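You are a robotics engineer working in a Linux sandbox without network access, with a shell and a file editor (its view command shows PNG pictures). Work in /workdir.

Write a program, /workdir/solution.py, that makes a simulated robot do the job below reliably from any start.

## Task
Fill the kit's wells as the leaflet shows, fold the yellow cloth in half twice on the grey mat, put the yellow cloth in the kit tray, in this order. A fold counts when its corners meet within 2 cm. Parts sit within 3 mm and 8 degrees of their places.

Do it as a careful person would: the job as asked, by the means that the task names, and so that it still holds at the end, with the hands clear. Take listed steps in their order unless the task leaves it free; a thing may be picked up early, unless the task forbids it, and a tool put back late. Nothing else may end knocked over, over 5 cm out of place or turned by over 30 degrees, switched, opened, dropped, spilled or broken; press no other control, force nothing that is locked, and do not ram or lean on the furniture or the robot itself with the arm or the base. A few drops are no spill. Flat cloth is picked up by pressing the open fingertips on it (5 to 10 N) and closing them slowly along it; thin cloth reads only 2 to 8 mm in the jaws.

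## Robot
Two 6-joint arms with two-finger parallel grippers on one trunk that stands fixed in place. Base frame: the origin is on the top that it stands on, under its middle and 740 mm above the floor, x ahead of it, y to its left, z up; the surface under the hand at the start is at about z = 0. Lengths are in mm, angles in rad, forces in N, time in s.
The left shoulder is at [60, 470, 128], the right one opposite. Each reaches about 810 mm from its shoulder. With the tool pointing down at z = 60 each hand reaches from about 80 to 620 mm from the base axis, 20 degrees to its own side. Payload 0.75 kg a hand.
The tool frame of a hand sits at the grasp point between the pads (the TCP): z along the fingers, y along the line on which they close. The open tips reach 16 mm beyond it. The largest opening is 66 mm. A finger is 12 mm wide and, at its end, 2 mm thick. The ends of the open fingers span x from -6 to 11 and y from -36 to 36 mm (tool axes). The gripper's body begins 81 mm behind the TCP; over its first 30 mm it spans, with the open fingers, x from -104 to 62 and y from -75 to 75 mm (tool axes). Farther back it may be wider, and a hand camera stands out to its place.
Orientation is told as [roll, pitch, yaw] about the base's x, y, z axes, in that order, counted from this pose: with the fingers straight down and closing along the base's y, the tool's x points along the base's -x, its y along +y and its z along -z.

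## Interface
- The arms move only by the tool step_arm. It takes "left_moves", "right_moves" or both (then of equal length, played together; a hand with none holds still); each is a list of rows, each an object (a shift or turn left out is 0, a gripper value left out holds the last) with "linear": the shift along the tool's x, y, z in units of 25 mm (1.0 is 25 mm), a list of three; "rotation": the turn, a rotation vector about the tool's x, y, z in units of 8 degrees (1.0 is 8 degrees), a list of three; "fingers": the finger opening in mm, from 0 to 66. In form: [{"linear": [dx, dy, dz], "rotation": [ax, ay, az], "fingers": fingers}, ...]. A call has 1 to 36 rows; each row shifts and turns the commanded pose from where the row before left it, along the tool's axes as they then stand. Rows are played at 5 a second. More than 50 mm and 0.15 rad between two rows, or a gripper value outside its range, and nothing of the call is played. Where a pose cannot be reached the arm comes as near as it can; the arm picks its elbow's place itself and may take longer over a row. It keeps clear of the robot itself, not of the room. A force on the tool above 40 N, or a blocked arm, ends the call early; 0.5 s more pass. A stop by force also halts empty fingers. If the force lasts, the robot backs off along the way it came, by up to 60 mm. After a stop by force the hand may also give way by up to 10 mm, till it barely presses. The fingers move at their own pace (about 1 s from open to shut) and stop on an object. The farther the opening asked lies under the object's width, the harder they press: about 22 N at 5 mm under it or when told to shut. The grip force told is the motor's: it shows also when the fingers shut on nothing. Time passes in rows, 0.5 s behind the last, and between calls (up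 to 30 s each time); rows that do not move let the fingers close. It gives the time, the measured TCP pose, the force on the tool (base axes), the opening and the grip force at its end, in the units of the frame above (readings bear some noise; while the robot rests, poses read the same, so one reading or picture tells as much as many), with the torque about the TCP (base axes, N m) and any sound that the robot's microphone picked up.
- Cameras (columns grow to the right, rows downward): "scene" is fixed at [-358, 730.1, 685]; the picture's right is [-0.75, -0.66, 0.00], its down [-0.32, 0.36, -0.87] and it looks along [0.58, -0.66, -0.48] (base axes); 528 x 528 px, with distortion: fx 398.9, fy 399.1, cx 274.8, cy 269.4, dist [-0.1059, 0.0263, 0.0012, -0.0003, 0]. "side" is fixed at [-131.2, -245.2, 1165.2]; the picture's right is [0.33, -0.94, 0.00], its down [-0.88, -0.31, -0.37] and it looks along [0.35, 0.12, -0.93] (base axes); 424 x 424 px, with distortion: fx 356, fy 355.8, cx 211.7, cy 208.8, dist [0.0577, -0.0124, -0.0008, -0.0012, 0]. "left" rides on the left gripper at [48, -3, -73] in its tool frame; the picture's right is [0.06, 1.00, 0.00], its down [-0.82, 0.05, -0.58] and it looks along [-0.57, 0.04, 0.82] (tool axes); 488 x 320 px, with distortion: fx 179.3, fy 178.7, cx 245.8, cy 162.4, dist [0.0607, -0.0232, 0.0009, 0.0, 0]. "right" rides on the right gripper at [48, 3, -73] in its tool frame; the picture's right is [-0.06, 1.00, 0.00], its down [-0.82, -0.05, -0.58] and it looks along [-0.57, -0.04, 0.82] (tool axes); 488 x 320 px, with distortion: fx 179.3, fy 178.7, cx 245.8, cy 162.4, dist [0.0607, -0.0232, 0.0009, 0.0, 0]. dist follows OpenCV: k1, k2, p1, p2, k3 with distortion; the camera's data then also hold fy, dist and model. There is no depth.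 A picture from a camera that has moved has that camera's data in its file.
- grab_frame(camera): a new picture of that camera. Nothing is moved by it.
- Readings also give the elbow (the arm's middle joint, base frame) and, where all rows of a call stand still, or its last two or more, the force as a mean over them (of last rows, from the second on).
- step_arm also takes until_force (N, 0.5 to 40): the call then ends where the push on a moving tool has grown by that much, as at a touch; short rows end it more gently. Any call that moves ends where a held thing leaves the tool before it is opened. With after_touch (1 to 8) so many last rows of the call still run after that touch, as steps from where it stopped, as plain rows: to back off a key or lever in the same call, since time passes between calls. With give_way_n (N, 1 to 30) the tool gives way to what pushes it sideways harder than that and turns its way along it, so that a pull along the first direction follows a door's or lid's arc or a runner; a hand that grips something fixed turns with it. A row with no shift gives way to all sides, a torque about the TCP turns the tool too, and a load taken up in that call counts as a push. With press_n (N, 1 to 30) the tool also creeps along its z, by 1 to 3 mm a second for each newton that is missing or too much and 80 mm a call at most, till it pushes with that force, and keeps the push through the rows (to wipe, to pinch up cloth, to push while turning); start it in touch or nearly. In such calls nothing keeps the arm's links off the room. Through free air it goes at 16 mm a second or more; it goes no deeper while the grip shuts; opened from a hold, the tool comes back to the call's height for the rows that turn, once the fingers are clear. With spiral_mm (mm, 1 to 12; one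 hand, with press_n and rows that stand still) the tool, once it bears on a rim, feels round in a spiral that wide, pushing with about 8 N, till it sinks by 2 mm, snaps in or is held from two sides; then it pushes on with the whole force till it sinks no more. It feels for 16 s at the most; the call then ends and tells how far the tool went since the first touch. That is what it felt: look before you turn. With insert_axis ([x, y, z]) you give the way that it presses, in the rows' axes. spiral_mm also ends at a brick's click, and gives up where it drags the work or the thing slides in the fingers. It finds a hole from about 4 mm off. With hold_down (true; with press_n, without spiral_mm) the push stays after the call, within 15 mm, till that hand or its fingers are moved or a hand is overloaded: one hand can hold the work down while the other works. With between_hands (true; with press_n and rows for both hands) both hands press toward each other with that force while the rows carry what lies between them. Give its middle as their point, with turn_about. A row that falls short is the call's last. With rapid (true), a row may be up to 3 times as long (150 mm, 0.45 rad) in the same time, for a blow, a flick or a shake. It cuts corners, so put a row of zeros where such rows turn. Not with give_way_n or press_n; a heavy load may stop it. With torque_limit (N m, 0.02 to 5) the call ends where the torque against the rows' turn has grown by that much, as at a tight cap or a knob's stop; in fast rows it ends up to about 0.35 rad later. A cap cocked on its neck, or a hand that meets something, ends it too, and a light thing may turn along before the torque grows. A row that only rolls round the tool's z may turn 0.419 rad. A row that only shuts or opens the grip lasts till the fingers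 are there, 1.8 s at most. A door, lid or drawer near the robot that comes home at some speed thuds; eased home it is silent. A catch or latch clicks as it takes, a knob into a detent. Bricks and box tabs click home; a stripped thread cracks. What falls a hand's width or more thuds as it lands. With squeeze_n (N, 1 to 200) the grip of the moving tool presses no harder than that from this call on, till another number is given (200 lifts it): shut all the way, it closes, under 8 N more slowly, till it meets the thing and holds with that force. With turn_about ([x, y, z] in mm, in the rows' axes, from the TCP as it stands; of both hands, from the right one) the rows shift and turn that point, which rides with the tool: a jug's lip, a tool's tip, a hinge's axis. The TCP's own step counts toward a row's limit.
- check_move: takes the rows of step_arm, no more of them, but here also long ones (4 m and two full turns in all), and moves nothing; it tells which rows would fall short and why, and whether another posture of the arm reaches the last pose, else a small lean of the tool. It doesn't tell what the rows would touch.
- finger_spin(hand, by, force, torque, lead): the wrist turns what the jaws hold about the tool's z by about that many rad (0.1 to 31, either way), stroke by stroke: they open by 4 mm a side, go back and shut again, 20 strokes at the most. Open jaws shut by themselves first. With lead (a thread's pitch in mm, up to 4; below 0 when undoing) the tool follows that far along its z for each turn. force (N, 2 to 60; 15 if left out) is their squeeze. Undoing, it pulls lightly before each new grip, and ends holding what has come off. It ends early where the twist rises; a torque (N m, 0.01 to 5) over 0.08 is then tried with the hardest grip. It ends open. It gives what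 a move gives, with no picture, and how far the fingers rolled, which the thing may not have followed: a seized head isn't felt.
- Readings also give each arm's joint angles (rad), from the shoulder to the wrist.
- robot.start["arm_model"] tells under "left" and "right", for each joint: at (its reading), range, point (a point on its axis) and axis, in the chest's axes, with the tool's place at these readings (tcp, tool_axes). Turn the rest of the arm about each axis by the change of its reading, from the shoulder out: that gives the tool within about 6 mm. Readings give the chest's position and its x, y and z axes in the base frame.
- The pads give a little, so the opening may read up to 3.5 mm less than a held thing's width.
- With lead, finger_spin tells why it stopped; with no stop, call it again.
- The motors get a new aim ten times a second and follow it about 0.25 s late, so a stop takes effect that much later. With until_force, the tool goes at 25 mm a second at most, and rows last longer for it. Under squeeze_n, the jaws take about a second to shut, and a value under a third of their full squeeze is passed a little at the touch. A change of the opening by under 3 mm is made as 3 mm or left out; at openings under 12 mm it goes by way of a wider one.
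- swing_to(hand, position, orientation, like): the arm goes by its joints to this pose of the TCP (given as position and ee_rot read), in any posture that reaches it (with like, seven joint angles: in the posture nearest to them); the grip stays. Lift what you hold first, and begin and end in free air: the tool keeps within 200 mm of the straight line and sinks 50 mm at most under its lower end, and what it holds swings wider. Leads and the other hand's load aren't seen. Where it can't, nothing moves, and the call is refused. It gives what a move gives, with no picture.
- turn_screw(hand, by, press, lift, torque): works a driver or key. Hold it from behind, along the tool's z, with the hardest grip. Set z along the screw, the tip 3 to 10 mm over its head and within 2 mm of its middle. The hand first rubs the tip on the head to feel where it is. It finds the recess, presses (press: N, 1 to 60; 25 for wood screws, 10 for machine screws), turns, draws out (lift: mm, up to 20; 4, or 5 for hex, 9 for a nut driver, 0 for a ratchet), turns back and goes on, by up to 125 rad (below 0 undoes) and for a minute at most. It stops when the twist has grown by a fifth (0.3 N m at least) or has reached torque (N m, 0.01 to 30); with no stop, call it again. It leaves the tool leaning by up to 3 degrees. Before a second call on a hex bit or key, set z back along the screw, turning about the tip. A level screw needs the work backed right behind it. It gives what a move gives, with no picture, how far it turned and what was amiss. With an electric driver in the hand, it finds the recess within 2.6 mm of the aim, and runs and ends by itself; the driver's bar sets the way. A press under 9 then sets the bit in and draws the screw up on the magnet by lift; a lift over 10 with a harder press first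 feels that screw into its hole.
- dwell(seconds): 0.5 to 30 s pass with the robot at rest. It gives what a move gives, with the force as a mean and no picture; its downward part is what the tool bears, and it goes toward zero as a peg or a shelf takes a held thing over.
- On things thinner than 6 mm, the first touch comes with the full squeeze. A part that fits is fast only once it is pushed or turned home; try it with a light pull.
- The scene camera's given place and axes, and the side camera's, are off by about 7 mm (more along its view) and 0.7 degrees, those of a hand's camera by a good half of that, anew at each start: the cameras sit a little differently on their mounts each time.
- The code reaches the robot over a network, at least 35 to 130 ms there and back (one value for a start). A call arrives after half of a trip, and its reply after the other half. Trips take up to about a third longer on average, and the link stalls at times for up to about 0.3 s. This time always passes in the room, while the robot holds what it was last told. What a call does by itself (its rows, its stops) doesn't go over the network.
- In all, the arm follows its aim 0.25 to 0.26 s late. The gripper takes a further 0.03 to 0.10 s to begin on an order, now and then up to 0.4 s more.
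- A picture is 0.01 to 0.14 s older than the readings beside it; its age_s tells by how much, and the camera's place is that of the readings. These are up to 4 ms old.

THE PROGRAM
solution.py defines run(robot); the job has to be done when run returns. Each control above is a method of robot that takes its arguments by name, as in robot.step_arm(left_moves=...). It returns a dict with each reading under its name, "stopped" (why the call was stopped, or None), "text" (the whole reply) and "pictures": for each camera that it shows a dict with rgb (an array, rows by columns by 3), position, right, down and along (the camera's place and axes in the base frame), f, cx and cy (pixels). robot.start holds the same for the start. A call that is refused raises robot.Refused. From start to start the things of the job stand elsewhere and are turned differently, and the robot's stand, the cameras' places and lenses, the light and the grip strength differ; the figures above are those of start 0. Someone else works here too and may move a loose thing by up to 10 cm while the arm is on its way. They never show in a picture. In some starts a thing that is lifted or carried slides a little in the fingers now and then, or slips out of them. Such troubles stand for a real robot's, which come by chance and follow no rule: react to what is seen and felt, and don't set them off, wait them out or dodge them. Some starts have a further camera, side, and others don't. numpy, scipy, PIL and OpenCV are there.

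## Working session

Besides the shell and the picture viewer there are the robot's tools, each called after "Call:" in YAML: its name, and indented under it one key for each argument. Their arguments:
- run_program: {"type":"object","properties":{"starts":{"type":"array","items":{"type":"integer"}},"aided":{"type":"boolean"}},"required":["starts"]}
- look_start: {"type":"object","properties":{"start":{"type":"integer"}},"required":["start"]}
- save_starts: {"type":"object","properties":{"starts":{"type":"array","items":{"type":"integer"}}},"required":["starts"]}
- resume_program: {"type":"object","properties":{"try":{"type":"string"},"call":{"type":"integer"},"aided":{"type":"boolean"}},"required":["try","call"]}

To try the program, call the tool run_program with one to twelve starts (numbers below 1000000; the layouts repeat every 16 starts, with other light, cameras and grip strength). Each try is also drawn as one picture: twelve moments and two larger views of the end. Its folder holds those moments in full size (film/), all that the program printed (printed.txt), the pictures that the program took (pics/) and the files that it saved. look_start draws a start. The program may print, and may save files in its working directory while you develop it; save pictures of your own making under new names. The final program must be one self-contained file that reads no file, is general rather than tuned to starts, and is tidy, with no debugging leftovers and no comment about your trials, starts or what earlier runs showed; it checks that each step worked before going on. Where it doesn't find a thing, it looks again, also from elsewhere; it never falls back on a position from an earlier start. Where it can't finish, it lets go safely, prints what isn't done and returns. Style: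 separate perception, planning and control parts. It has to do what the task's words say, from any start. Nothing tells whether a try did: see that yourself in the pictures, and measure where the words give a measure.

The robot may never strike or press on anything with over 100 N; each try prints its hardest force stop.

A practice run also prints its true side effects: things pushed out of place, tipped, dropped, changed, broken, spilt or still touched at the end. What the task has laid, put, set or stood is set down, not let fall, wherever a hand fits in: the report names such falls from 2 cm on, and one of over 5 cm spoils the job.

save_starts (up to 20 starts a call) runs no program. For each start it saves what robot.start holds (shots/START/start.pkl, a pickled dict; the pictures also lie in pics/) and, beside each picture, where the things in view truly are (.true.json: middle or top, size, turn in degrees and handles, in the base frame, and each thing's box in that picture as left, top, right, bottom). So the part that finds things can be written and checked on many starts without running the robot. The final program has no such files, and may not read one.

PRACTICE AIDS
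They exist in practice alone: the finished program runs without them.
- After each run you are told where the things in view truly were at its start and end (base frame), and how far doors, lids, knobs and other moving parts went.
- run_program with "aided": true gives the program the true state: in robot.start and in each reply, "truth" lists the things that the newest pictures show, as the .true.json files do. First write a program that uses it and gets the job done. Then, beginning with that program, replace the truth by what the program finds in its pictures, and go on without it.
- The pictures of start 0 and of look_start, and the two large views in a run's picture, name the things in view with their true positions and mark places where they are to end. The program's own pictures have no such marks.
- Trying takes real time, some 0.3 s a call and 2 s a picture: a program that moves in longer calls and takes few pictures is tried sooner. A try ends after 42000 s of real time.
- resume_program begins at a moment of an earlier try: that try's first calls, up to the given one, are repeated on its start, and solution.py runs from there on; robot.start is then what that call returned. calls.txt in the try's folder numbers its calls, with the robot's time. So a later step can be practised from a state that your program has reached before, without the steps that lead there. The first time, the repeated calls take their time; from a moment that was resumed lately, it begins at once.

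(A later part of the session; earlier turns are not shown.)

```bash
cd /workdir && cat src/60_control.py; ls runs | tail -15; cat runs/037_start125/log.txt | cut -c1-220 | tail -70
```

```text
# ======================================================================================
# Control: moving the hands
# ======================================================================================

ROW_SHIFT, ROW_TURN, MOST_ROWS = 25.0, 8 * DEG, 36
OTHER = {"left": "right", "right": "left"}
OUT_OF_REACH = "out of reach"
PARKS = {"left": tool_pose([300, 400, 230], -60 * DEG), "right": tool_pose([260, -330, 230], 45 * DEG)}


class Hand:
    """One arm as it is driven: where it is, and what it has been told.

    The joints stop short of their aim by their friction and hang below it by the arm's weight, so
    the pose that is commanded leads the wanted one by both.
    """

    PLAY = np.array([4.5, 8, 8, 0.5, 1, 5]) * 1e-3
    GIVE = np.array([0, 2.2, 3.2, 13, 13, 0]) * 1e-6

    def __init__(self, name, start):
        self.name = name
        self.arm = Arm(start["arm_model"][name], np.array(start["chest position"]))
        self.take(start)
        self.arm.mount = self.read.inverse() * View(start["pictures"][name]).read_pose
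        self.command = self.read
        self.lead, self.bias = np.zeros(6), np.zeros(6)
        self.aim, self.push = self.joints, 0.0

    def take(self, reply):
        roll, pitch, yaw = reply[self.name + "_ee_rot"]
        self.read = tool_pose(reply[self.name + "_position"], yaw, pitch, roll)
        self.joints = self.arm.read_joints(self.read)
        self.gap = reply[self.name + "_finger_gap"]
        self.holds = reply[self.name + "_gripper_force"] > 4 and self.gap > 0.7
        self.force = np.array(reply[self.name + "_wrist_force"])

    @property
    def pose(self):
        """Where the tool truly is."""
        return self.arm.true_pose(self.joints)

    @property
    def goal(self):
        """Where the tool was last meant to be."""
        return self.arm.true_pose(self.aim)

    @property
    def surfaces(self):
        return self.arm.surfaces(self.joints, hand_points(self.gap))

    def sag(self, q):
        return np.array([0, 0.002 + 0.018 * self.arm.levers(q)[0], 0.010, 0, 0, 0])

    def give(self, q):
        """How far the joints give way to the force with which the fingertips are to push on the table."""
        if not self.push:
            return 0
        heights = np.array([self.arm.read_pose(q + step)(TIP)[2] for step in 1e-3 * np.eye(6)]) - self.arm.read_pose(q)(TIP)[2]
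        return self.GIVE * self.push * heights * 1e3

    def row_to(self, q):
        """The row that brings the joints from their last aim to q, or as far toward it as a row can."""
        self.lead = np.clip(self.lead + 5 * (q - self.aim), -self.PLAY, self.PLAY)
        self.aim = q
        step = self.command.inverse() * self.arm.read_pose(self.arm.within_reach(q + self.lead + self.bias - self.sag(q) - self.give(q)))
        shift, turn = step.p, rotation_vector(step.R)
        share = 1 / max(norm(shift) / 49.5, norm(turn) / 0.148, 1)
        self.command = self.command * Pose(share * shift, rotation(share * turn))
        return {"linear": (share * shift / ROW_SHIFT).tolist(), "rotation": (share * turn / ROW_TURN).tolist()}

    def restart(self, command):
        """Goes on from where the joints are, the robot's commanded pose being this one."""
        self.command, self.aim = command, self.joints
        self.lead, self.bias = np.zeros(6), np.zeros(6)

    def go_on(self):
        """Goes on after the robot has made the pose in which it rests its commanded one."""
        self.command, self.aim, self.bias = self.read, self.joints, self.sag(self.joints)

    def accept(self):
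        """Takes the place where the joints have come to rest as their aim, without moving them."""
        self.bias = self.arm.read_joints(self.command) - self.joints - self.lead + self.sag(self.joints)
        self.aim = self.joints


class Driver:
    """Plays paths of true tool poses on the robot and takes pictures."""

    def __init__(self, robot):
        self.robot = robot
        self.hands = {name: Hand(name, robot.start) for name in ("left", "right")}
        self.arms = {name: hand.arm for name, hand in self.hands.items()}

    def take(self, reply):
        for hand in self.hands.values():
            hand.take(reply)
        return reply

    def look(self, camera):
        view = View(self.robot.grab_frame(camera=camera)["pictures"][camera])
        if camera in self.hands:
            hand = self.hands[camera]
            view.hand, view.gap = camera, hand.gap
            view.joints = hand.arm.read_joints(view.read_pose * hand.arm.mount.inverse())
            view.pose = hand.arm.true_pose(view.joints) * hand.arm.true_mount()
            view.hide_fingers(hand.arm.true_mount())
            view.hide_small(self.hands[OTHER[camera]].surfaces[0], 16)
        return view

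    def synchronise(self, name):
        """Makes the commanded pose known again, by a swing to where the hand is."""
        hand = self.hands[name]
        hand.restart(hand.arm.read_pose(hand.arm.within_reach(hand.joints - hand.sag(hand.joints))))
        angles = Rotation.from_matrix(hand.command.R @ POINTING_DOWN).as_euler("xyz")
        try:
            self.take(self.robot.swing_to(hand=name, position=hand.command.p.tolist(), orientation=angles.tolist()))
        except self.robot.Refused:
            LOG("refused sync")

    def play(self, paths, gaps=None, **options):
        """Plays lists of joint angles, one for each row, and gives why that was stopped, if it was.

        gaps gives a hand's opening, or a list of openings for the rows.
        """
        count = max(len(path) for path in paths.values())
        for first in range(0, count, MOST_ROWS):
            moves, commanded = {}, {}
            for name, path in paths.items():
                hand, rows = self.hands[name], []
                commanded[name] = [hand.command]
                for index in range(first, min(first + MOST_ROWS, count)):
                    rows.append(hand.row_to(path[min(index, len(path) - 1)]))
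                    commanded[name].append(hand.command)
                    if gaps and name in gaps:
                        openings = np.atleast_1d(gaps[name])
                        rows[-1]["fingers"] = float(np.clip(openings[min(index, len(openings) - 1)], 0, FULL_GAP))
                moves[name + "_moves"] = rows
            reply = self.take(self.robot.step_arm(**moves, **options))
            stopped = reply["stopped"]
            if stopped:
                for name in paths:
                    hand = self.hands[name]
                    if "on the row's line" in stopped:
                        hand.restart(nearest_on_path(commanded[name], hand.read.p))
                    else:
                        hand.go_on()
                return stopped
            short = [name for name in paths if any(key.startswith(name + " hand out of reach") for key in reply)]
            for name in short:
                LOG("SHORT", [v for k, v in reply.items() if "out of reach" in k])
                self.synchronise(name)
            if short:
                return OUT_OF_REACH
        return None

    def move(self, routes, speed=200.0, gaps=None, rest=0, **options):
        """Moves hands together along straight lines through poses, and waits rest rows."""
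        routes = {name: [self.hands[name].goal] + (route if isinstance(route, list) else [route]) for name, route in routes.items()}
        paths = joint_paths(self.arms, routes, speed)
        return self.play({name: path + path[-1:] * rest for name, path in paths.items()}, gaps, **options)

    def swing(self, scene, name, pose, gap):
        """Takes a hand that stands free to a pose, keeping clear of all things and of the other arm."""
        hand = self.hands[name]
        for _ in range(3):
            rows = free_swing(hand.arm, scene, hand.aim, hand.arm.joints(pose), hand_points(max(gap, hand.gap)), self.hands[OTHER[name]].surfaces)
            if self.play({name: rows}, {name: gap}) in (None, OUT_OF_REACH):
                return
            self.move({name: hand.goal.shifted(25 * Z)}, speed=60)
        raise Hindered("a hand met something")

    def settle(self, goals, point=TIP, tolerance=0.6, tries=3, upright=0.3):
        """Corrects hands that stand free near their goals till a point of the tool is within tolerance; its height counts by upright."""
        for _ in range(tries):
            off = {}
            for name, goal in goals.items():
                self.hands[name].accept()
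                miss = self.hands[name].pose(point) - goal(point)
                if norm(miss * [1, 1, upright]) > tolerance:
                    off[name] = goal if upright else goal.shifted(np.clip(miss[2], -3, 3) * Z)
            if not off:
                return
            self.move(off, speed=20)

    def grip(self, gaps, **options):
        """Opens or shuts fingers where the hands stand."""
        self.take(self.robot.step_arm(**{name + "_moves": [{"fingers": float(gap)}] for name, gap in gaps.items()}, **options))

    def shut_slowly(self, names):
        """Shuts hands in small steps where they stand."""
        first = max(self.hands[name].gap for name in names)
        rows = [{"fingers": float(gap)} for gap in np.r_[np.linspace(first, 13, 2 + int(first / 7))[1:], 0]]
        if self.take(self.robot.step_arm(**{name + "_moves": rows for name in names}))["stopped"]:
            for name in names:
                self.hands[name].go_on()
            self.slide_fingers(dict.fromkeys(names, 0), 0)

    def slide_fingers(self, sides, gap, **options):
        """Opens or shuts hands slowly, moving each so that its finger on one side (1 or -1, along y) stays put, or rises to keep the other up."""
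        hands = {name: self.hands[name] for name in sides}
        starts = {name: (hand.goal, hand.gap) for name, hand in hands.items()}

        def pose_at(name, opening):
            start, first = starts[name]
            shift = sides[name] * (first - opening) / 2 * start.R[:, 1]
            return start.shifted(shift + max(-2 * shift[2], 0) * (opening > first) * Z)

        for _ in range(4):
            ends = {name: np.maximum([hand.gap, gap], 13) for name, hand in hands.items()}
            count = 2 + int(max(np.ptp(pair) for pair in ends.values()) / 5.5)
            openings = {name: np.r_[np.linspace(*ends[name], count)[int(hand.gap > 13):], gap, gap] for name, hand in hands.items()}
            paths = {name: [hand.arm.joints(pose_at(name, opening)) for opening in openings[name]] for name, hand in hands.items()}
            if not self.play(paths, openings, **options):
                return

    def press(self, names, force):
        """Pushes fingertips that have just been set on the table down with a force."""
        for name in names:
            hand = self.hands[name]
            hand.aim, hand.push = hand.arm.joints(hand.goal.shifted(np.clip(hand.pose(TIP)[2] - 1, 0, 3) * Z)), force
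        self.play({name: [self.hands[name].aim] * 2 for name in names})

    def relax(self):
        for hand in self.hands.values():
            hand.push = 0.0

    def retire(self):
        """Sets down what the hands hold, opens them and takes them clear of all things."""
        self.relax()
        for name, hand in self.hands.items():
            self.synchronise(name)
            if hand.holds:
                self.move({name: hand.goal.shifted(-hand.goal(TIP)[2] * Z)}, speed=22, until_force=6)
                self.grip({name: min(hand.gap + 15, FULL_GAP)})
            self.move({name: hand.goal.shifted(max(150 - hand.goal.p[2], 0) * Z)}, speed=80)


class Worker:
    """Moves one hand about among the things on the table."""

    def __init__(self, driver, scene, name):
        self.driver, self.scene, self.name = driver, scene, name
        self.hand = driver.hands[name]
        self.load = np.zeros((0, 3))

    def move(self, route, gap=None, **options):
        return self.driver.move({self.name: route}, gaps=None if gap is None else {self.name: gap}, **options)

    def travel(self, goal, gap=None, without=()):
        """Brings the hand over all things to the goal, or as near above it as there is room."""
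        body = np.r_[hand_points(gap or self.hand.gap), hand_points(self.hand.gap), self.load]
        route = route_over(self.hand.arm, self.scene, self.hand.goal, goal, body, 14, without)
        if route[0].p[2] > self.hand.goal.p[2] + 3:
            self.move(route[0], speed=120)
        return self.move(route[1:], gap)

    def look_round(self, spots, gap=None, without=()):
        """Views of these spots of the table, each from two sides and from above all parts."""
        views = []
        for spot in spots:
            for pose in lookouts(self.hand.arm, spot):
                self.travel(pose, gap, without)
                views.append(self.driver.look(self.name))
        return views
036_start114
036_start115
036_start116
036_start117
037_start118
037_start119
037_start120
037_start121
037_start122
037_start123
037_start124
037_start125
037_start126
037_start127
037_start128
[111 146s] seen spray bottle 1.0 9
[113 148s] aim putty jar [ 0.2 -0.6  0. ]
[116 151s] aim putty jar [0.7 0.4 0. ]
[117 153s] gripped 43.2 [ 3.3 -0.3 11.8]
[120 156s] held [-1.5 -0.5 -1.7] [ 0.6 -2.6 -0. ] 43.2
[120 156s] tray fit 28 [ 0.3 -0.1  0. ]
[120 156s] lined [ 0.6  0.4 -1.5]
[123 161s] down [ 0.  -0.6 -0.1] [-0.8 -1.3  0.2] 43.2
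[126 163s] seen putty jar 1.0 9
[136 173s] LOOK none 4 [[107, 129, 1], [168, 67, 1], [125, 30, 29], [233, 162, 1]] [63, 87, 104, 116, 130, 173] 0.26 59.0 | seen 24 [92, 150, 195, 202] 29.1 63.4 not
[136 173s] PULL [234.  158.2   0. ] [165.4 194.    0. ] c3@4 m0.85 18
[136 173s] MOVE pull -4 {'left': (array([232.5, 140.8,   0.1]), array([   0.,    0., -100.]), array([   0.,    0., -100.]))}
[138 175s] bare 113 1
[141 179s] touch l [-0.6 -0.5  2.2]
[152 194s] LOOK pull 4 [[146, 226, 1], [164, 73, 14], [274, 123, 6], [404, 350, 2]] [122, 154, 164, 262, 286, 367] 0.56 50.0 | seen 54 [113, 141, 307, 307] 28.0 93.8 not
[152 194s] PULL [167.2  77.7   0. ] [ -65.2 -151.6    0. ] c1@6 m0.74 22
[152 194s] MOVE pull -16 {'left': (array([178.4,  96.7,   1.3]), array([ -0.,  24., -97.]), array([ -0.,  24., -97.]))}
[154 196s] bare 1181 0
[157 200s] touch l [ 1.7 -0.2  2.4]
[168 215s] LOOK pull 4 [[94, 165, 1], [101, -68, 11], [217, 9, 8], [362, 247, 1]] [139, 199, 233, 279, 280, 409] 0.77 31.0 | seen 74 [199, 277, 302, 306] 30.2 18.2 not
[168 215s] PULL [360.8 244.5   0. ] [ 33.8 130.7   0. ] c3@3 m0.89 17
[168 215s] MOVE pull -2 {'left': (array([348.9, 231.7,   0.1]), array([   0.,    0., -100.]), array([   0.,    0., -100.]))}
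[170 217s] bare 739 0
[173 221s] touch l [ 0.7 -0.   2.1]
[184 234s] LOOK pull 4 [[107, 299, 1], [176, 19, 11], [290, 115, 7], [395, 373, 1]] [150, 260, 279, 289, 297, 417] 0.85 25.0 | seen 83 [198, 293, 315, 318] 23.3 12.7 not
[184 234s] SPREAD spread near [100. 205.   0.] [(array([108.7, 297.9]), 'c0@2 m0.91'), (array([175.3,  17.3]), 'c1@1 m0.88')]
[184 234s] MOVE spread near -50 {'left': (array([138.8, 292.7,   0.1]), array([   0.,    0., -100.]), array([  0.,  24., -97.])), 'right': (array([199.4,  36.9,   0.1]), array([   0.,    0., -100.]), array([-62.,  27., -
[188 243s] bare 2173 0
[189 243s] bare 2277 0
[194 250s] touch l [1.1 1.1 2.7] r [0.  0.4 2.8]
[196 259s] pinched l 17N gap 3.8 r 9N gap 2.9
[212 284s] LOOK spread near 4 [[114, 348, 1], [48, 72, 1], [332, 43, 1], [350, 337, 1]] [236, 284, 286, 295, 375, 402] 0.91 20.0 | seen 86 [261, 267, 294, 294] 2.1 13.8 not
[212 284s] MOVE slide away -1 {'left': (array([314.4, 191.6,   0.1]), array([   0.,    0., -100.]), array([   0.,    0., -100.]))}
[214 288s] bare 3146 0
[217 292s] touch l [ 0.3 -1.1  2.1]
[228 305s] LOOK slide away 4 [[136, 343, 1], [94, 53, 2], [387, 32, 1], [411, 328, 1]] [275, 292, 294, 297, 399, 420] 0.99 19.0 | seen 94 [286, 291, 292, 300] 4.4 6.5 not
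[228 305s] MOVE slide near -1 {'left': (array([132.1, 195.4,   0.1]), array([   0.,    0., -100.]), array([   0.,    0., -100.]))}
[230 308s] bare 3600 0
[233 312s] touch l [ 0.7 -0.2  2.6]
[244 325s] LOOK slide near 4 [[98, 339, 1], [41, 57, 2], [334, 45, 1], [350, 339, 1]] [252, 288, 293, 294, 377, 418] 0.98 17.0 | seen 94 [285, 291, 292, 300] 4.3 15.4 not
[244 325s] MOVE slide away -1 {'left': (array([317.2, 193.5,   0.1]), array([   0.,    0., -100.]), array([   0.,    0., -100.]))}
[246 329s] bare 3614 0
[249 333s] touch l [0.2 0.6 2. ]
[260 346s] LOOK slide away 4 [[118, 348, 1], [99, 55, 2], [393, 36, 1], [414, 332, 1]] [294, 295, 296, 297, 416, 420] 1.0 7.0 | seen 96 [292, 292, 295, 298] 1.2 3.7 ok
[260 346s] MOVE first fold -48 {'right': (array([247. ,  67.3,   0.7]), array([  1.,  12., -99.]), array([   0.,    0., -100.])), 'left': (array([264.4, 318.6,   0.1]), array([   0.,    0., -100.]), array([   0.,    0., 
[264 357s] bare 3020 0
[265 357s] bare 1166 0
[270 364s] touch r [0.5 0.5 2.8] l [1.1 1.  2.3]
[272 372s] pinched r 10N gap 2.9 l 12N gap 4.2
[288 397s] RESULT first fold pairs [4, 7, 294, 298, 298, 301] C [[-134, 147, 3], [-123, -151, 6], [-123, -148, 4], [-128, 150, 1]] 13.0 | seen 49 [148, 149, 295, 303] 1.9 4.0 ok
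[288 397s] MOVE second fold -85 {'left': (array([163. , 146.1,   0.1]), array([   0.,    0., -100.]), array([   0.,    0., -100.])), 'right': (array([255.1,  81.4,   2.4]), array([-38.,  27., -88.]), array([-28.,  22., -
[292 409s] bare 1064 0
[293 409s] bare 1984 0
[298 415s] touch r [ 2.4 -0.7  3.2]
[300 424s] pinched r 9N gap 4.5
[303 425s] tent [[-146, -61, 3], [147, -61, 6], [144, -63, 4], [-149, -57, 1]] [[-4, -59, 29], [0, 55, 23]] [37.8, 4.5]
[307 430s] touch l [-0.1  0.4  3.2]
[309 438s] pinched l 12N gap 6.1
[311 438s] second fold pinch [[-119, -86, 1], [134, -67, 6], [135, -67, 4], [-140, -63, 1]] [[2, -57, 4], [-1, 54, 27]] [6.1, 4.5]
[314 442s] second fold hang [[-259, -68, 37], [-225, -73, 22], [-240, -71, 20], [-258, -66, 35]] [[-229, -49, 157], [-187, 53, 154]] [2.6, 4.2]
[319 448s] second fold land [[-133, -78, 6], [-116, -84, 1], [-133, -76, 1], [-129, -77, 4]] [[1, -54, 9], [1, 56, 10]] [2.6, 4.2]
[330 462s] RESULT second fold pairs [5, 5, 6, 15, 19, 20] C [[-134, -78, 6], [-117, -85, 1], [-134, -75, 1], [-129, -77, 4]] 25.0 | seen 25 [148, 150, 152, 155] 2.0 5.2 ok
[332 463s] tray fit 97 [-0.3  0.2  0. ]
[332 463s] MOVE stow -13 {'right': (array([176.4,  50.2,   5.5]), array([   0.,    0., -100.]), array([   0.,    0., -100.]))}
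[335 469s] bare 860 0
[338 473s] touch r [-0.4 -0.8  0.4]
[339 476s] pinched r 2N gap 3.8
[353 492s] RESULT stow pairs [2, 6, 7, 20, 22, 23] C [[-119, -73, 7], [-138, -63, 5], [-139, -61, 6], [-134, -60, 10]] 33.0 | seen 24 [146, 148, 150, 155] 5.0 10.4 ok
[353 492s] PRINT Done: the wells are filled, and the cloth is folded twice and lies in the tray.
[353 492s] real 2237
```

```bash
cd /workdir && for s in 118 119 120 121 122 123 124 125 126 127 128; do echo "== $s"; grep -E "RESULT|tent|second fold|light press|pinched|STOP" runs/037_start$s/log.txt | awk '/RESULT first/{f=1} f' | grep -v "MOVE" | cut -c1-200 | head -12; done
```

```text
== 118
[249 353s] RESULT first fold pairs [4, 4, 294, 295, 298, 299] C [[-129, -148, 2], [-127, -151, 1], [-132, 146, 1], [-135, 148, 3]] 17.0 | seen 48 [146, 147, 292, 297] 1.3 5.1 ok
[263 378s] pinched r 6N gap 3.5
[266 380s] tent [[140, -60, 3], [146, -59, 1], [-146, -61, 2], [-147, -61, 3]] [[-1, -57, 31], [1, 53, 22]] [37.9, 3.4]
[266 380s] light press
[272 392s] pinched l 10N gap 6.4
[274 392s] second fold pinch [[130, -66, 2], [135, -65, 1], [-136, -68, 1], [-135, -69, 3]] [[2, -54, 5], [-1, 52, 26]] [6.4, 3.4]
[277 397s] second fold hang [[-221, -74, 24], [-236, -65, 20], [-244, -63, 16], [-246, -67, 28]] [[-225, -51, 156], [-188, 49, 153]] [4.5, 3.4]
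[282 403s] second fold land [[-115, -81, 1], [-131, -72, 3], [-136, -75, 5], [-135, -75, 6]] [[-1, -57, 8], [1, 53, 10]] [4.6, 3.6]
[293 418s] RESULT second fold pairs [1, 5, 6, 18, 22, 23] C [[-115, -81, 1], [-131, -73, 3], [-136, -75, 5], [-137, -75, 6]] 23.0 | seen 25 [148, 150, 152, 152] 1.2 3.7 ok
[301 431s] pinched l 8N gap 4.1
[327 472s] pinched l 9N gap 3.8
[441 643s] pinched r 4N gap 3.1 l 10N gap 4.6
== 119
[256 362s] RESULT first fold pairs [3, 8, 295, 295, 296, 296] C [[-136, 132, 5], [-105, -162, 8], [-100, -162, 3], [-134, 131, 3]] 15.0 | seen 49 [148, 149, 295, 300] 1.4 3.5 ok
[267 388s] pinched r 9N gap 4.0
[270 390s] tent [[-147, -60, 5], [144, -61, 8], [145, -57, 3], [-148, -60, 4]] [[-2, -59, 30], [0, 55, 21]] [37.9, 4.0]
[275 401s] pinched l 10N gap 3.3
[277 401s] second fold pinch [[-133, -72, 4], [127, -70, 8], [140, -58, 3], [-145, -63, 4]] [[-1, -56, 2], [-2, 54, 26]] [3.3, 4.0]
[280 405s] second fold hang [[-252, -59, 25], [-207, -71, 21], [-151, -5, 1], [-161, -13, 1]] [[-228, -49, 154], [-190, 56, 156]] [2.9, 3.9]
[285 412s] second fold land [[-135, -70, 3], [-130, -71, 1], [-145, 7, 1], [-176, 12, 1]] [[0, -55, 9], [0, 55, 9]] [2.9, 4.3]
[296 426s] RESULT second fold pairs [6, 32, 78, 79, 91, 94] C [[-135, -70, 2], [-130, -71, 1], [-144, 7, 1], [-176, 12, 1]] 32.0 | seen 29 [135, 143, 178, 190] 26.2 32.2 not
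[303 439s] pinched l 7N gap 1.6
[389 559s] pinched l 5N gap 0.0
[408 589s] pinched l 4N gap 0.0
[425 619s] pinched l 7N gap 1.3
== 120
[264 377s] RESULT first fold pairs [3, 8, 293, 295, 296, 297] C [[-133, 149, 3], [-130, -146, 6], [-131, -144, 4], [-126, 151, 1]] 13.0 | seen 49 [147, 149, 296, 299] 1.1 3.9 ok
[277 407s] pinched r 4N gap 4.6
[280 409s] tent [[-145, -59, 3], [144, -59, 6], [143, -61, 5], [-149, -55, 1]] [[-6, -56, 29], [0, 54, 25]] [38.0, 4.4]
[280 409s] light press
[285 422s] pinched l 6N gap 3.0
[287 422s] second fold pinch [[-135, -66, 3], [129, -67, 6], [141, -61, 4], [-146, -57, 1]] [[-1, -54, 5], [-2, 54, 31]] [3.0, 4.4]
[290 426s] second fold hang [[-243, -41, 19], [-218, -59, 22], [-183, -7, 1], [-187, -3, 1]] [[-228, -51, 154], [-191, 53, 163]] [2.9, 4.2]
[295 432s] second fold land [[-137, -69, 2], [-133, -61, 1], [-173, 1, 1], [-176, 0, 2]] [[0, -55, 9], [0, 53, 11]] [3.0, 4.4]
[306 446s] RESULT second fold pairs [3, 9, 73, 74, 78, 79] C [[-137, -69, 2], [-133, -61, 1], [-173, 1, 1], [-176, 0, 2]] 24.0 | seen 29 [139, 150, 169, 182] 20.6 35.6 not
[313 464s] pinched l 10N gap 4.6
[371 556s] pinched l 10N gap 2.5 r 6N gap 8.4
[417 632s] pinched l 13N gap 8.4 r 2N gap 2.7
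== 121
[321 475s] RESULT first fold pairs [4, 8, 296, 296, 298, 298] C [[-135, 149, 6], [-128, -147, 12], [-132, -149, 5], [-131, 149, 4]] 12.0 | seen 49 [148, 148, 297, 298] 0.8 4.7 ok
[335 503s] pinched r 6N gap 3.4
[338 505s] tent [[-147, -57, 8], [142, -58, 12], [144, -63, 5], [-148, -55, 6]] [[-1, -55, 33], [2, 57, 22]] [37.5, 3.4]
[343 517s] pinched l 10N gap 3.4
[345 517s] second fold pinch [[-132, -69, 8], [127, -68, 12], [130, -71, 5], [-135, -66, 6]] [[-1, -53, 5], [0, 56, 28]] [3.4, 3.4]
[348 521s] second fold hang [[-256, -53, 26], [-206, -70, 33], [-181, -7, 1], [-203, -27, 1]] [[-229, -49, 157], [-189, 55, 156]] [2.8, 3.1]
[353 527s] second fold land [[-134, -66, 1], [-107, -79, 1], [-143, 1, 3], [-166, -16, 1]] [[1, -55, 8], [0, 54, 10]] [2.8, 3.1]
[364 542s] RESULT second fold pairs [29, 30, 59, 68, 86, 89] C [[-134, -66, 1], [-107, -79, 1], [-143, 1, 3], [-166, -16, 1]] 26.0 | seen 28 [142, 155, 161, 173] 8.5 24.7 not
[371 560s] pinched l 9N gap 2.5
[457 686s] pinched l 7N gap 7.4
== 122
[221 335s] RESULT first fold pairs [4, 11, 295, 296, 297, 297] C [[-135, 145, 6], [-126, -150, 12], [-126, -152, 1], [-132, 146, 4]] 12.0 | seen 49 [148, 149, 294, 296] 0.7 3.9 ok
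[234 359s] pinched r 5N gap 3.0
[237 360s] tent [[-146, -58, 6], [144, -61, 12], [146, -60, 1], [-147, -56, 5]] [[-6, -56, 29], [0, 57, 24]] [38.1, 3.0]
[237 360s] light press
[243 373s] pinched l 8N gap 4.6
[245 373s] second fold pinch [[-129, -71, 5], [130, -68, 13], [133, -68, 2], [-134, -66, 4]] [[1, -55, 3], [-1, 55, 29]] [4.6, 3.0]
[248 378s] second fold hang [[-255, -51, 32], [-216, -64, 20], [-243, -47, 17], [-244, -38, 18]] [[-226, -49, 155], [-187, 55, 158]] [3.8, 3.0]
[252 383s] second fold land [[-132, -76, 8], [-117, -79, 1], [-134, -73, 2], [-133, -71, 6]] [[1, -55, 8], [1, 55, 10]] [3.8, 3.0]
[263 398s] RESULT second fold pairs [4, 5, 6, 18, 18, 19] C [[-134, -75, 9], [-119, -79, 1], [-136, -72, 4], [-134, -71, 7]] 24.0 | seen 25 [147, 148, 154, 155] 4.9 4.8 ok
[271 417s] pinched l 8N gap 3.5
[357 548s] pinched l 6N gap 3.0
[378 589s] pinched l 10N gap 11.3
== 123
[226 312s] RESULT first fold pairs [5, 11, 291, 293, 297, 299] C [[-130, -151, 10], [-127, -145, 1], [-130, 148, 1], [-135, 146, 3]] 12.0 | seen 48 [147, 148, 291, 300] 2.0 4.0 ok
[237 339s] pinched r 7N gap 4.3
[240 340s] tent [[146, -61, 10], [141, -61, 1], [-146, -59, 1], [-144, -62, 3]] [[-1, -58, 30], [1, 54, 21]] [37.8, 3.9]
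[247 354s] pinched l 8N gap 2.7
[249 354s] second fold pinch [[131, -73, 12], [139, -63, 1], [-143, -60, 1], [-131, -72, 2]] [[2, -55, 3], [0, 53, 27]] [2.7, 3.9]
[252 358s] second fold hang [[-213, -71, 21], [-158, -14, 1], [-191, -17, 1], [-258, -63, 28]] [[-224, -49, 156], [-188, 54, 154]] [2.7, 3.9]
[257 364s] second fold land [[-128, -74, 1], [-147, 6, 1], [-177, 31, 4], [-132, -71, 2]] [[0, -55, 9], [0, 54, 12]] [2.7, 4.3]
[268 379s] RESULT second fold pairs [5, 40, 78, 82, 112, 117] C [[-129, -74, 1], [-147, 6, 1], [-178, 32, 4], [-132, -71, 2]] 38.0 | seen 29 [133, 147, 169, 194] 24.6 43.0 not
[275 396s] pinched l 6N gap 2.7
[331 480s] STOP stopped in row 6 (left hand): the held thing left the tool; the commanded pose is now the measured one
[332 486s] pinched r 8N gap 2.7 l 11N gap 3.5
[424 624s] STOP stopped in row 5 (left hand): the held thing left the tool; the commanded pose is now the measured one
== 124
[234 351s] RESULT first fold pairs [2, 4, 295, 295, 298, 298] C [[-134, 146, 2], [-128, -149, 5], [-129, -149, 4], [-133, 149, 1]] 10.0 | seen 49 [148, 148, 293, 300] 1.7 4.7 ok
[248 376s] STOP stopped in row 7 (right hand): the held thing left the tool; the commanded pose is now the measured one
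[249 378s] pinched r 7N gap 3.4
[252 379s] tent [[-142, -58, 3], [143, -59, 5], [144, -61, 4], [-147, -59, 1]] [[-3, -57, 31], [2, 57, 21]] [37.5, 3.4]
[252 379s] light press
[260 396s] pinched l 8N gap 3.4
[262 396s] second fold pinch [[-117, -82, 1], [125, -70, 5], [134, -67, 4], [-138, -67, 1]] [[-1, -56, 4], [0, 56, 27]] [3.4, 3.4]
[265 400s] second fold hang [[-239, -64, 32], [-200, -74, 28], [-169, -27, 1], [-175, -19, 1]] [[-226, -53, 154], [-187, 54, 153]] [2.8, 3.1]
[268 404s] second fold land [[-119, -85, 2], [-116, -83, 1], [-173, -13, 1], [-174, -10, 1]] [[-1, -55, 10], [-1, 55, 9]] [3.1, 3.4]
[279 419s] RESULT second fold pairs [4, 4, 88, 89, 92, 93] C [[-120, -84, 2], [-116, -82, 1], [-173, -13, 1], [-174, -10, 1]] 27.0 | seen 29 [137, 146, 165, 181] 20.1 41.3 not
[288 439s] pinched l 6N gap 4.2
[362 556s] pinched r 7N gap 2.2 l 10N gap 2.5
== 125
[288 397s] RESULT first fold pairs [4, 7, 294, 298, 298, 301] C [[-134, 147, 3], [-123, -151, 6], [-123, -148, 4], [-128, 150, 1]] 13.0 | seen 49 [148, 149, 295, 303] 1.9 4.0 ok
[300 424s] pinched r 9N gap 4.5
[303 425s] tent [[-146, -61, 3], [147, -61, 6], [144, -63, 4], [-149, -57, 1]] [[-4, -59, 29], [0, 55, 23]] [37.8, 4.5]
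[309 438s] pinched l 12N gap 6.1
[311 438s] second fold pinch [[-119, -86, 1], [134, -67, 6], [135, -67, 4], [-140, -63, 1]] [[2, -57, 4], [-1, 54, 27]] [6.1, 4.5]
[314 442s] second fold hang [[-259, -68, 37], [-225, -73, 22], [-240, -71, 20], [-258, -66, 35]] [[-229, -49, 157], [-187, 53, 154]] [2.6, 4.2]
[319 448s] second fold land [[-133, -78, 6], [-116, -84, 1], [-133, -76, 1], [-129, -77, 4]] [[1, -54, 9], [1, 56, 10]] [2.6, 4.2]
[330 462s] RESULT second fold pairs [5, 5, 6, 15, 19, 20] C [[-134, -78, 6], [-117, -85, 1], [-134, -75, 1], [-129, -77, 4]] 25.0 | seen 25 [148, 150, 152, 155] 2.0 5.2 ok
[339 476s] pinched r 2N gap 3.8
[353 492s] RESULT stow pairs [2, 6, 7, 20, 22, 23] C [[-119, -73, 7], [-138, -63, 5], [-139, -61, 6], [-134, -60, 10]] 33.0 | seen 24 [146, 148, 150, 155] 5.0 10.4 ok
== 126
[225 309s] RESULT first fold pairs [7, 9, 293, 297, 297, 301] C [[-117, -155, 9], [-118, -150, 1], [-128, 146, 1], [-134, 142, 1]] 12.0 | seen 49 [146, 149, 295, 301] 2.3 4.6 ok
[239 334s] pinched r 7N gap 3.4
[242 335s] tent [[142, -52, 9], [140, -53, 1], [-148, -60, 1], [-144, -63, 2]] [[-2, -57, 30], [-3, 55, 28]] [37.8, 2.8]
[242 335s] light press
[247 342s] pinched l 9N gap 2.5
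[249 342s] second fold pinch [[129, -63, 10], [130, -60, 1], [-134, -70, 1], [-111, -80, 1]] [[0, -56, 3], [-2, 53, 30]] [2.5, 2.8]
[252 346s] second fold hang [[-199, -70, 25], [-219, -64, 23], [-236, -63, 20], [-250, -71, 53]] [[-225, -49, 155], [-188, 53, 156]] [2.5, 2.8]
[257 352s] second fold land [[-115, -84, 1], [-120, -80, 3], [-131, -82, 4], [-108, -89, 5]] [[0, -54, 9], [0, 54, 11]] [2.5, 2.8]
[268 367s] RESULT second fold pairs [8, 10, 11, 16, 17, 25] C [[-117, -84, 1], [-122, -80, 4], [-133, -81, 4], [-110, -89, 6]] 31.0 | seen 25 [149, 150, 152, 155] 2.3 4.5 ok
[279 387s] pinched l 7N gap 3.6
[338 478s] pinched l 5N gap 2.8 r 4N gap 2.8
[416 592s] pinched l 6N gap 2.8 r 6N gap 2.8
== 127
[241 337s] RESULT first fold pairs [5, 13, 292, 292, 298, 298] C [[-138, 141, 4], [-117, -150, 14], [-121, -157, 3], [-133, 141, 2]] 14.0 | seen 48 [147, 149, 292, 298] 1.7 5.1 ok
[255 366s] pinched r 8N gap 4.3
[258 367s] tent [[-143, -61, 3], [143, -60, 14], [149, -63, 3], [-145, -59, 2]] [[-1, -58, 31], [3, 55, 19]] [37.9, 4.3]
[263 379s] pinched l 10N gap 4.8
[265 379s] second fold pinch [[-129, -74, 3], [130, -68, 13], [145, -66, 3], [-140, -63, 3]] [[2, -55, 2], [1, 54, 24]] [4.8, 4.1]
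[268 383s] second fold hang [[-267, -60, 32], [-209, -73, 22], [-150, -28, 1], [-213, -1, 2]] [[-227, -49, 154], [-187, 53, 149]] [2.2, 3.8]
[273 390s] second fold land [[-135, -72, 8], [-126, -73, 1], [-127, -21, 1], [-175, 4, 10]] [[0, -55, 10], [0, 53, 11]] [2.2, 3.6]
[284 404s] RESULT second fold pairs [12, 51, 52, 56, 85, 93] C [[-136, -71, 7], [-126, -73, 1], [-127, -21, 1], [-176, 4, 9]] 30.0 | seen 29 [139, 147, 167, 181] 19.6 36.3 not
[291 420s] pinched l 9N gap 4.6
[380 558s] pinched l 8N gap 3.6
[438 644s] STOP stopped in row 5 (left hand): the held thing left the tool; the commanded pose is now the measured one
[439 651s] pinched l 13N gap 3.1 r 5N gap 2.2
== 128
[232 324s] RESULT first fold pairs [5, 10, 292, 295, 297, 300] C [[-109, -162, 10], [-106, -157, 1], [-130, 137, 1], [-134, 134, 1]] 12.0 | seen 49 [146, 148, 294, 301] 2.0 4.3 ok
[244 350s] pinched r 8N gap 6.4
[247 351s] tent [[146, -56, 9], [141, -55, 1], [-146, -58, 1], [-143, -62, 2]] [[1, -58, 30], [1, 55, 22]] [37.9, 4.8]
[247 351s] light press
[253 360s] pinched l 7N gap 2.2
[255 360s] second fold pinch [[130, -68, 11], [140, -55, 1], [-140, -61, 1], [-132, -69, 1]] [[0, -55, 3], [0, 54, 26]] [2.2, 4.8]
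[258 365s] second fold hang [[-201, -78, 24], [-169, -34, 1], [-179, -38, 1], [-262, -62, 30]] [[-228, -52, 155], [-188, 51, 156]] [2.2, 4.3]
[263 371s] second fold land [[-127, -78, 1], [-150, -33, 1], [-148, -46, 3], [-131, -71, 1]] [[0, -55, 9], [-1, 54, 11]] [2.1, 4.9]
[274 385s] RESULT second fold pairs [9, 14, 30, 39, 42, 51] C [[-127, -78, 1], [-150, -33, 1], [-149, -46, 3], [-132, -71, 1]] 26.0 | seen 27 [147, 152, 165, 169] 8.1 19.7 not
[282 398s] pinched l 9N gap 2.0
[356 497s] STOP stopped in row 3 (left hand): the held thing left the tool; the commanded pose is now the measured one
[357 504s] pinched l 18N gap 2.0 r 7N gap 3.6
```

```bash
cd /workdir && cat exps/035.py | head -70; ls old old/035; sed -n 1,200p dev/cl.py | cut -c1-240 | head -90
```

```text
import sys; sys.path.insert(0,'/workdir/dev')
from cl import *
VAR=dict(A=(12,20,8,0),B=(18,20,8,0),C=(12,0,14,0),D=(9,20,8,1),E=(6,20,8,0))
def spans(r,T):
    C=r.off(r.corners()); B=[i for i in range(4) if i not in T]
    return round(norm(C[T[0]]-C[T[1]])),round(norm(C[B[0]]-C[B[1]]))
def trial(r,c,sw,T,v,tag):
    """pinch, lift a little, look; True if the lower layer came along"""
    d,g=c.driver,c.grips; force,_,_,lead=VAR[v]
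    for name in sorted(sw,reverse=True): d.swing(c.scene,name,sw[name].poses[0].shifted(60*Z),sw[name].gap)
    d.look('scene'); s0=spans(r,T)
    for part in ([{'right':sw['right']},{'left':sw['left']}] if lead else [sw]):
        g.pinch(part,1.0,force); f=[(n[0],round(d.hands[n].force[2]),d.hands[n].gap) for n in part]; d.relax(); d.look('scene'); s1=spans(r,T)
        if lead and 'right' in part: r.say('lead',s1)
    d.move({n:s.poses[0].shifted(13*Z) for n,s in sw.items()},speed=40,rest=1)
    P.SNAP('peek '+tag,None,('left',)); s2=spans(r,T)
    r.say('TRIAL',tag,v,'spans',s0,s1,s2,f,'lifted',[(n[0],round(h.pose(TIP)[2],1),h.gap) for n,h in d.hands.items()])
    return (s2[1]-s2[0])-(s0[1]-s0[0])<16
def undo(r,c,sw,T):
    d=c.driver
    d.move({n:s.poses[0] for n,s in sw.items()},speed=30); d.press(sw,6)
    d.slide_fingers(dict.fromkeys(sw,0),52); d.relax(); c.grips.lift(sw); d.look('scene'); r.say('undone',spans(r,T),ints(apart(r)))
def bench(r,c,T):
    scene=c.scene; tips=c.outline.quad(gate_of(scene).R[:,0]); line0,half=line_across(*(tips[[0,3]]+tips[[1,2]])/2)
    def frame():
        C=r.off(r.corners()); C=C[np.argsort(line0.inverse()(C)[:,0])]; a,b=C[:2].mean(0),C[2:].mean(0); return placed(*(a+b)[:2]/2,bearing(b-a)),norm(b-a)
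    f0,_=frame()
    for k,row in enumerate((3,-4,6,-7)):
        v='ABCE'[(START+k)%4] if k else 'AD'[START%2]; _,lean,inset,_=VAR[v]; f,span=frame(); line=f*f0.inverse()*line0*Pose(row*span/20*X)
        stops={n:[Stop(line([0,y,z]),-line.R[:,0],slant=0) for z in (0,12)] for n,y in (('right',half-14),('left',inset-half-1))}
        if lean:
            for s in stops['left']: s.outward=-np.sin(lean*DEG)*line.R[:,1]
        sw=plan_sweeps(c.arms,scene,stops if not k else {'left':stops['left']},44,20)
        if k: c.grips.park('right')
        if not sw: r.say('no plan',row,v); continue
        trial(r,c,sw,T,v,f'row{row}'); undo(r,c,sw,T)
        if apart(r)[1]>22: r.say('spoilt'); break
def body(r,first=parts_first):
    d,scene,views=first(r)
    c=Cloth(d,scene,views); look=c.look; del views
    def capped(*a,**kw):
        look(*a,**kw)
        if r.time>CAP and r.stage=='open': raise TimeUp
    c.look=capped
    try:
        c.look(c.outline.centre,130)
        for _ in range(3):
            r.stage='open'; sw=c.flatten()
            if not sw: continue
            r.say('FLAT'); r.stage='fold1'; T=list(np.argsort(r.corners()[:,0])[:2])
            if not c.lay(sw,'fold1',True,c.grips.pinch,1.0,8): c.look(c.outline.centre,150); continue
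            c.look_behind(sw); measures(r,c,'RESULT1',laid_of(sw))
            r.stage='fold2'; spot=c.outline.centre
            if apart(r)[1]>22: return
            if START%3:
                bench(r,c,T); c.look(spot,90); measures(r,c,'RESULT1b',laid_of(sw))
            for v in ('AADB'[START%4],'A','B'):
                sw=plan_second_fold(c.arms,scene,c.outline)
                if not sw: return
                if trial(r,c,sw,T,v,'row0'): break
                undo(r,c,sw,T); c.look(spot,90)
            else: return
            g=c.grips; g.carry(sw,1,-4,speed=100); P.SNAP('fold2 hang',placed(0,0,0),()); g.carry(sw,-4,speed=100); g.land(sw); P.SNAP('fold2 land',placed(0,0,0),()); g.let_go(sw,False)
            c.look_behind(sw); measures(r,c,'RESULT2',laid_of(sw))
            if apart(r)[-1]>60 or START%3: return
            r.stage='stow'
            for deeper in (0,8):
                sw=plan_stow(c.arms,scene,c.outline,deeper)
                if c.lay(sw,'stow',True,c.grips.clasp,7 if deeper else 0): break
                c.look(c.outline.centre,90)
old:
032
033
034
035
45_scoop.py
55_scoop.py
84_scoop.py

old/035:
10_geometry.py
20_parts.py
30_views.py
35_scene.py
40_find_parts.py
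45_find_cloth.py
50_paths.py
55_cloth_plans.py
60_control.py
80_job.py
82_kit.py
84_cloth.py
"""cloth experiment helpers"""
import os,re,pickle
from harness import *
from prog import *
START=int(re.search(r'start(\d+)',os.getcwd()).group(1)) if 'start' in os.getcwd() else 0
def ints(a): return np.round(a).astype(int).tolist()
def truth(r,d,tag=None):
    d.look('scene'); C=r.off(r.corners()); t=r.truth['yellow cloth']
    if tag: r.say(tag,ints(C),'sides',ints(norm(C-np.roll(C,1,0))),t['lies_open'],t['top_z'])
    return C
def hooks(r,d):
    r.keep.update(looks=[],snaps=[]); r.stage='heap'
    def which(c):
        dist=norm((r.off(r.corners())-c.tip)[:,:2]); return f'c{dist.argmin()}@{dist.min():.0f} m{c.merit:.2f}'
    def looked(c,n):
        idx=[i for i,x in enumerate(r.calls) if x['name']=='grab_frame'][-n]; C=r.off(r.corners()); t=r.truth['yellow cloth']; s,sk,st=c.outline.shape(X)
        r.keep['looks'].append((r.stage,idx,len(r.calls))); D=norm(C[:,None]-C)[np.triu_indices(4,1)]
        r.say('LOOK',r.stage,n,ints(C),ints(np.sort(D)),t['lies_open'],t['top_z'],'| seen',round(c.outline.area/900),ints(s),round(sk/DEG),round(st),'MB',__import__('resource').getrusage(0).ru_maxrss//1024)
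    def snap(tag,frame=None,names=('left','right')):
        n0=len(r.calls); [d.look(n) for n in names or (('left','right') if tag in('fold2 hang','fold2 pinch') else ())+('scene',)]; r.keep['snaps'].append((tag,n0,len(r.calls)))
        if frame: r.say(tag,ints(frame.inverse()(r.off(r.corners()))),[ints(frame.inverse()(h.pose(TIP))) for h in d.hands.values()],[h.gap for h in d.hands.values()])
    P.WHICH,P.LOOKED,P.SNAP=which,looked,snap
def parts_first(r):
    d=Driver(r); scene,views=survey(d)
    tc=r.truth['kit tray']['centre']; r.off=scene.tray*placed(tc[0],tc[1],0).inverse()
    r.keep.update(arms=d.arms,scene=scene,off=r.off); say=P.LOG; P.LOG=lambda *a: r.say(*a) if a[0] in('again','SHORT') else None
    for part in PARTS: scene.parts[part]=search_part(views,part,scene) or Pose(r.off(at_height(r.truth[part.name]['centre'],0)))
    d.move({'left':PARKS['left']})
    k=Kit(d,scene)
    try:
        for part in PARTS: k.fill(part)
    except Unfinished as e: r.say('PARTS FAILED',e); d.grip({'right':66}); k.load=np.zeros((0,3)); k.move(k.hand.goal.shifted(120*Z))
    k.travel(PARKS['right'],66); P.LOG=say; hooks(r,d)
    return d,scene,views
def resumed(r,run):
    from an import load
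    L=load(run); k=L['keep']
    class R: start=L['calls'][0]['reply']
    d=Driver(R()); d.robot=r
    for n,h in d.hands.items(): h.arm=d.arms[n]=k['arms'][n]
    d.take(r.dwell(seconds=.5))
    for n in d.hands: d.synchronise(n)
    r.off=k['off']; r.keep.update(arms=d.arms,scene=k['scene'],off=r.off); r.keep['first']=L['calls'][0]; hooks(r,d)
    return d,k['scene'],[d.look('left')]
def apart(r):
    C=r.corners(); return np.sort(norm(C[:,None]-C)[np.triu_indices(4,1)])
class TimeUp(BaseException): pass
def stack(r,tag,frame=None):
    C=r.off(r.corners()); r.say(tag,ints(apart(r)),ints((C-C.mean(0)*[1,1,0])),'flat',round(max(norm((C[:,None]-C)[...,:2]).ravel())))
    return apart(r)[-1]
def measures(r,c,tag,laid):
    s,sk,st=c.outline.shape(laid.R[:,0]); q=c.outline.quad(laid.R[:,0]); C=laid.inverse()(r.off(r.corners()))
    r.say(tag,'pairs',ints(apart(r)),'C',ints(C),'sides',np.round(s,1).tolist(),round(sk/DEG,1),round(st,1),'quad',ints(laid.inverse()(q)[:,:2]))
def laid_of(sw):
    end,way=(np.mean([s.poses[i](TIP) for s in sw.values()],0) for i in (-1,-2)); return placed(*end[:2],bearing(end-way))
```

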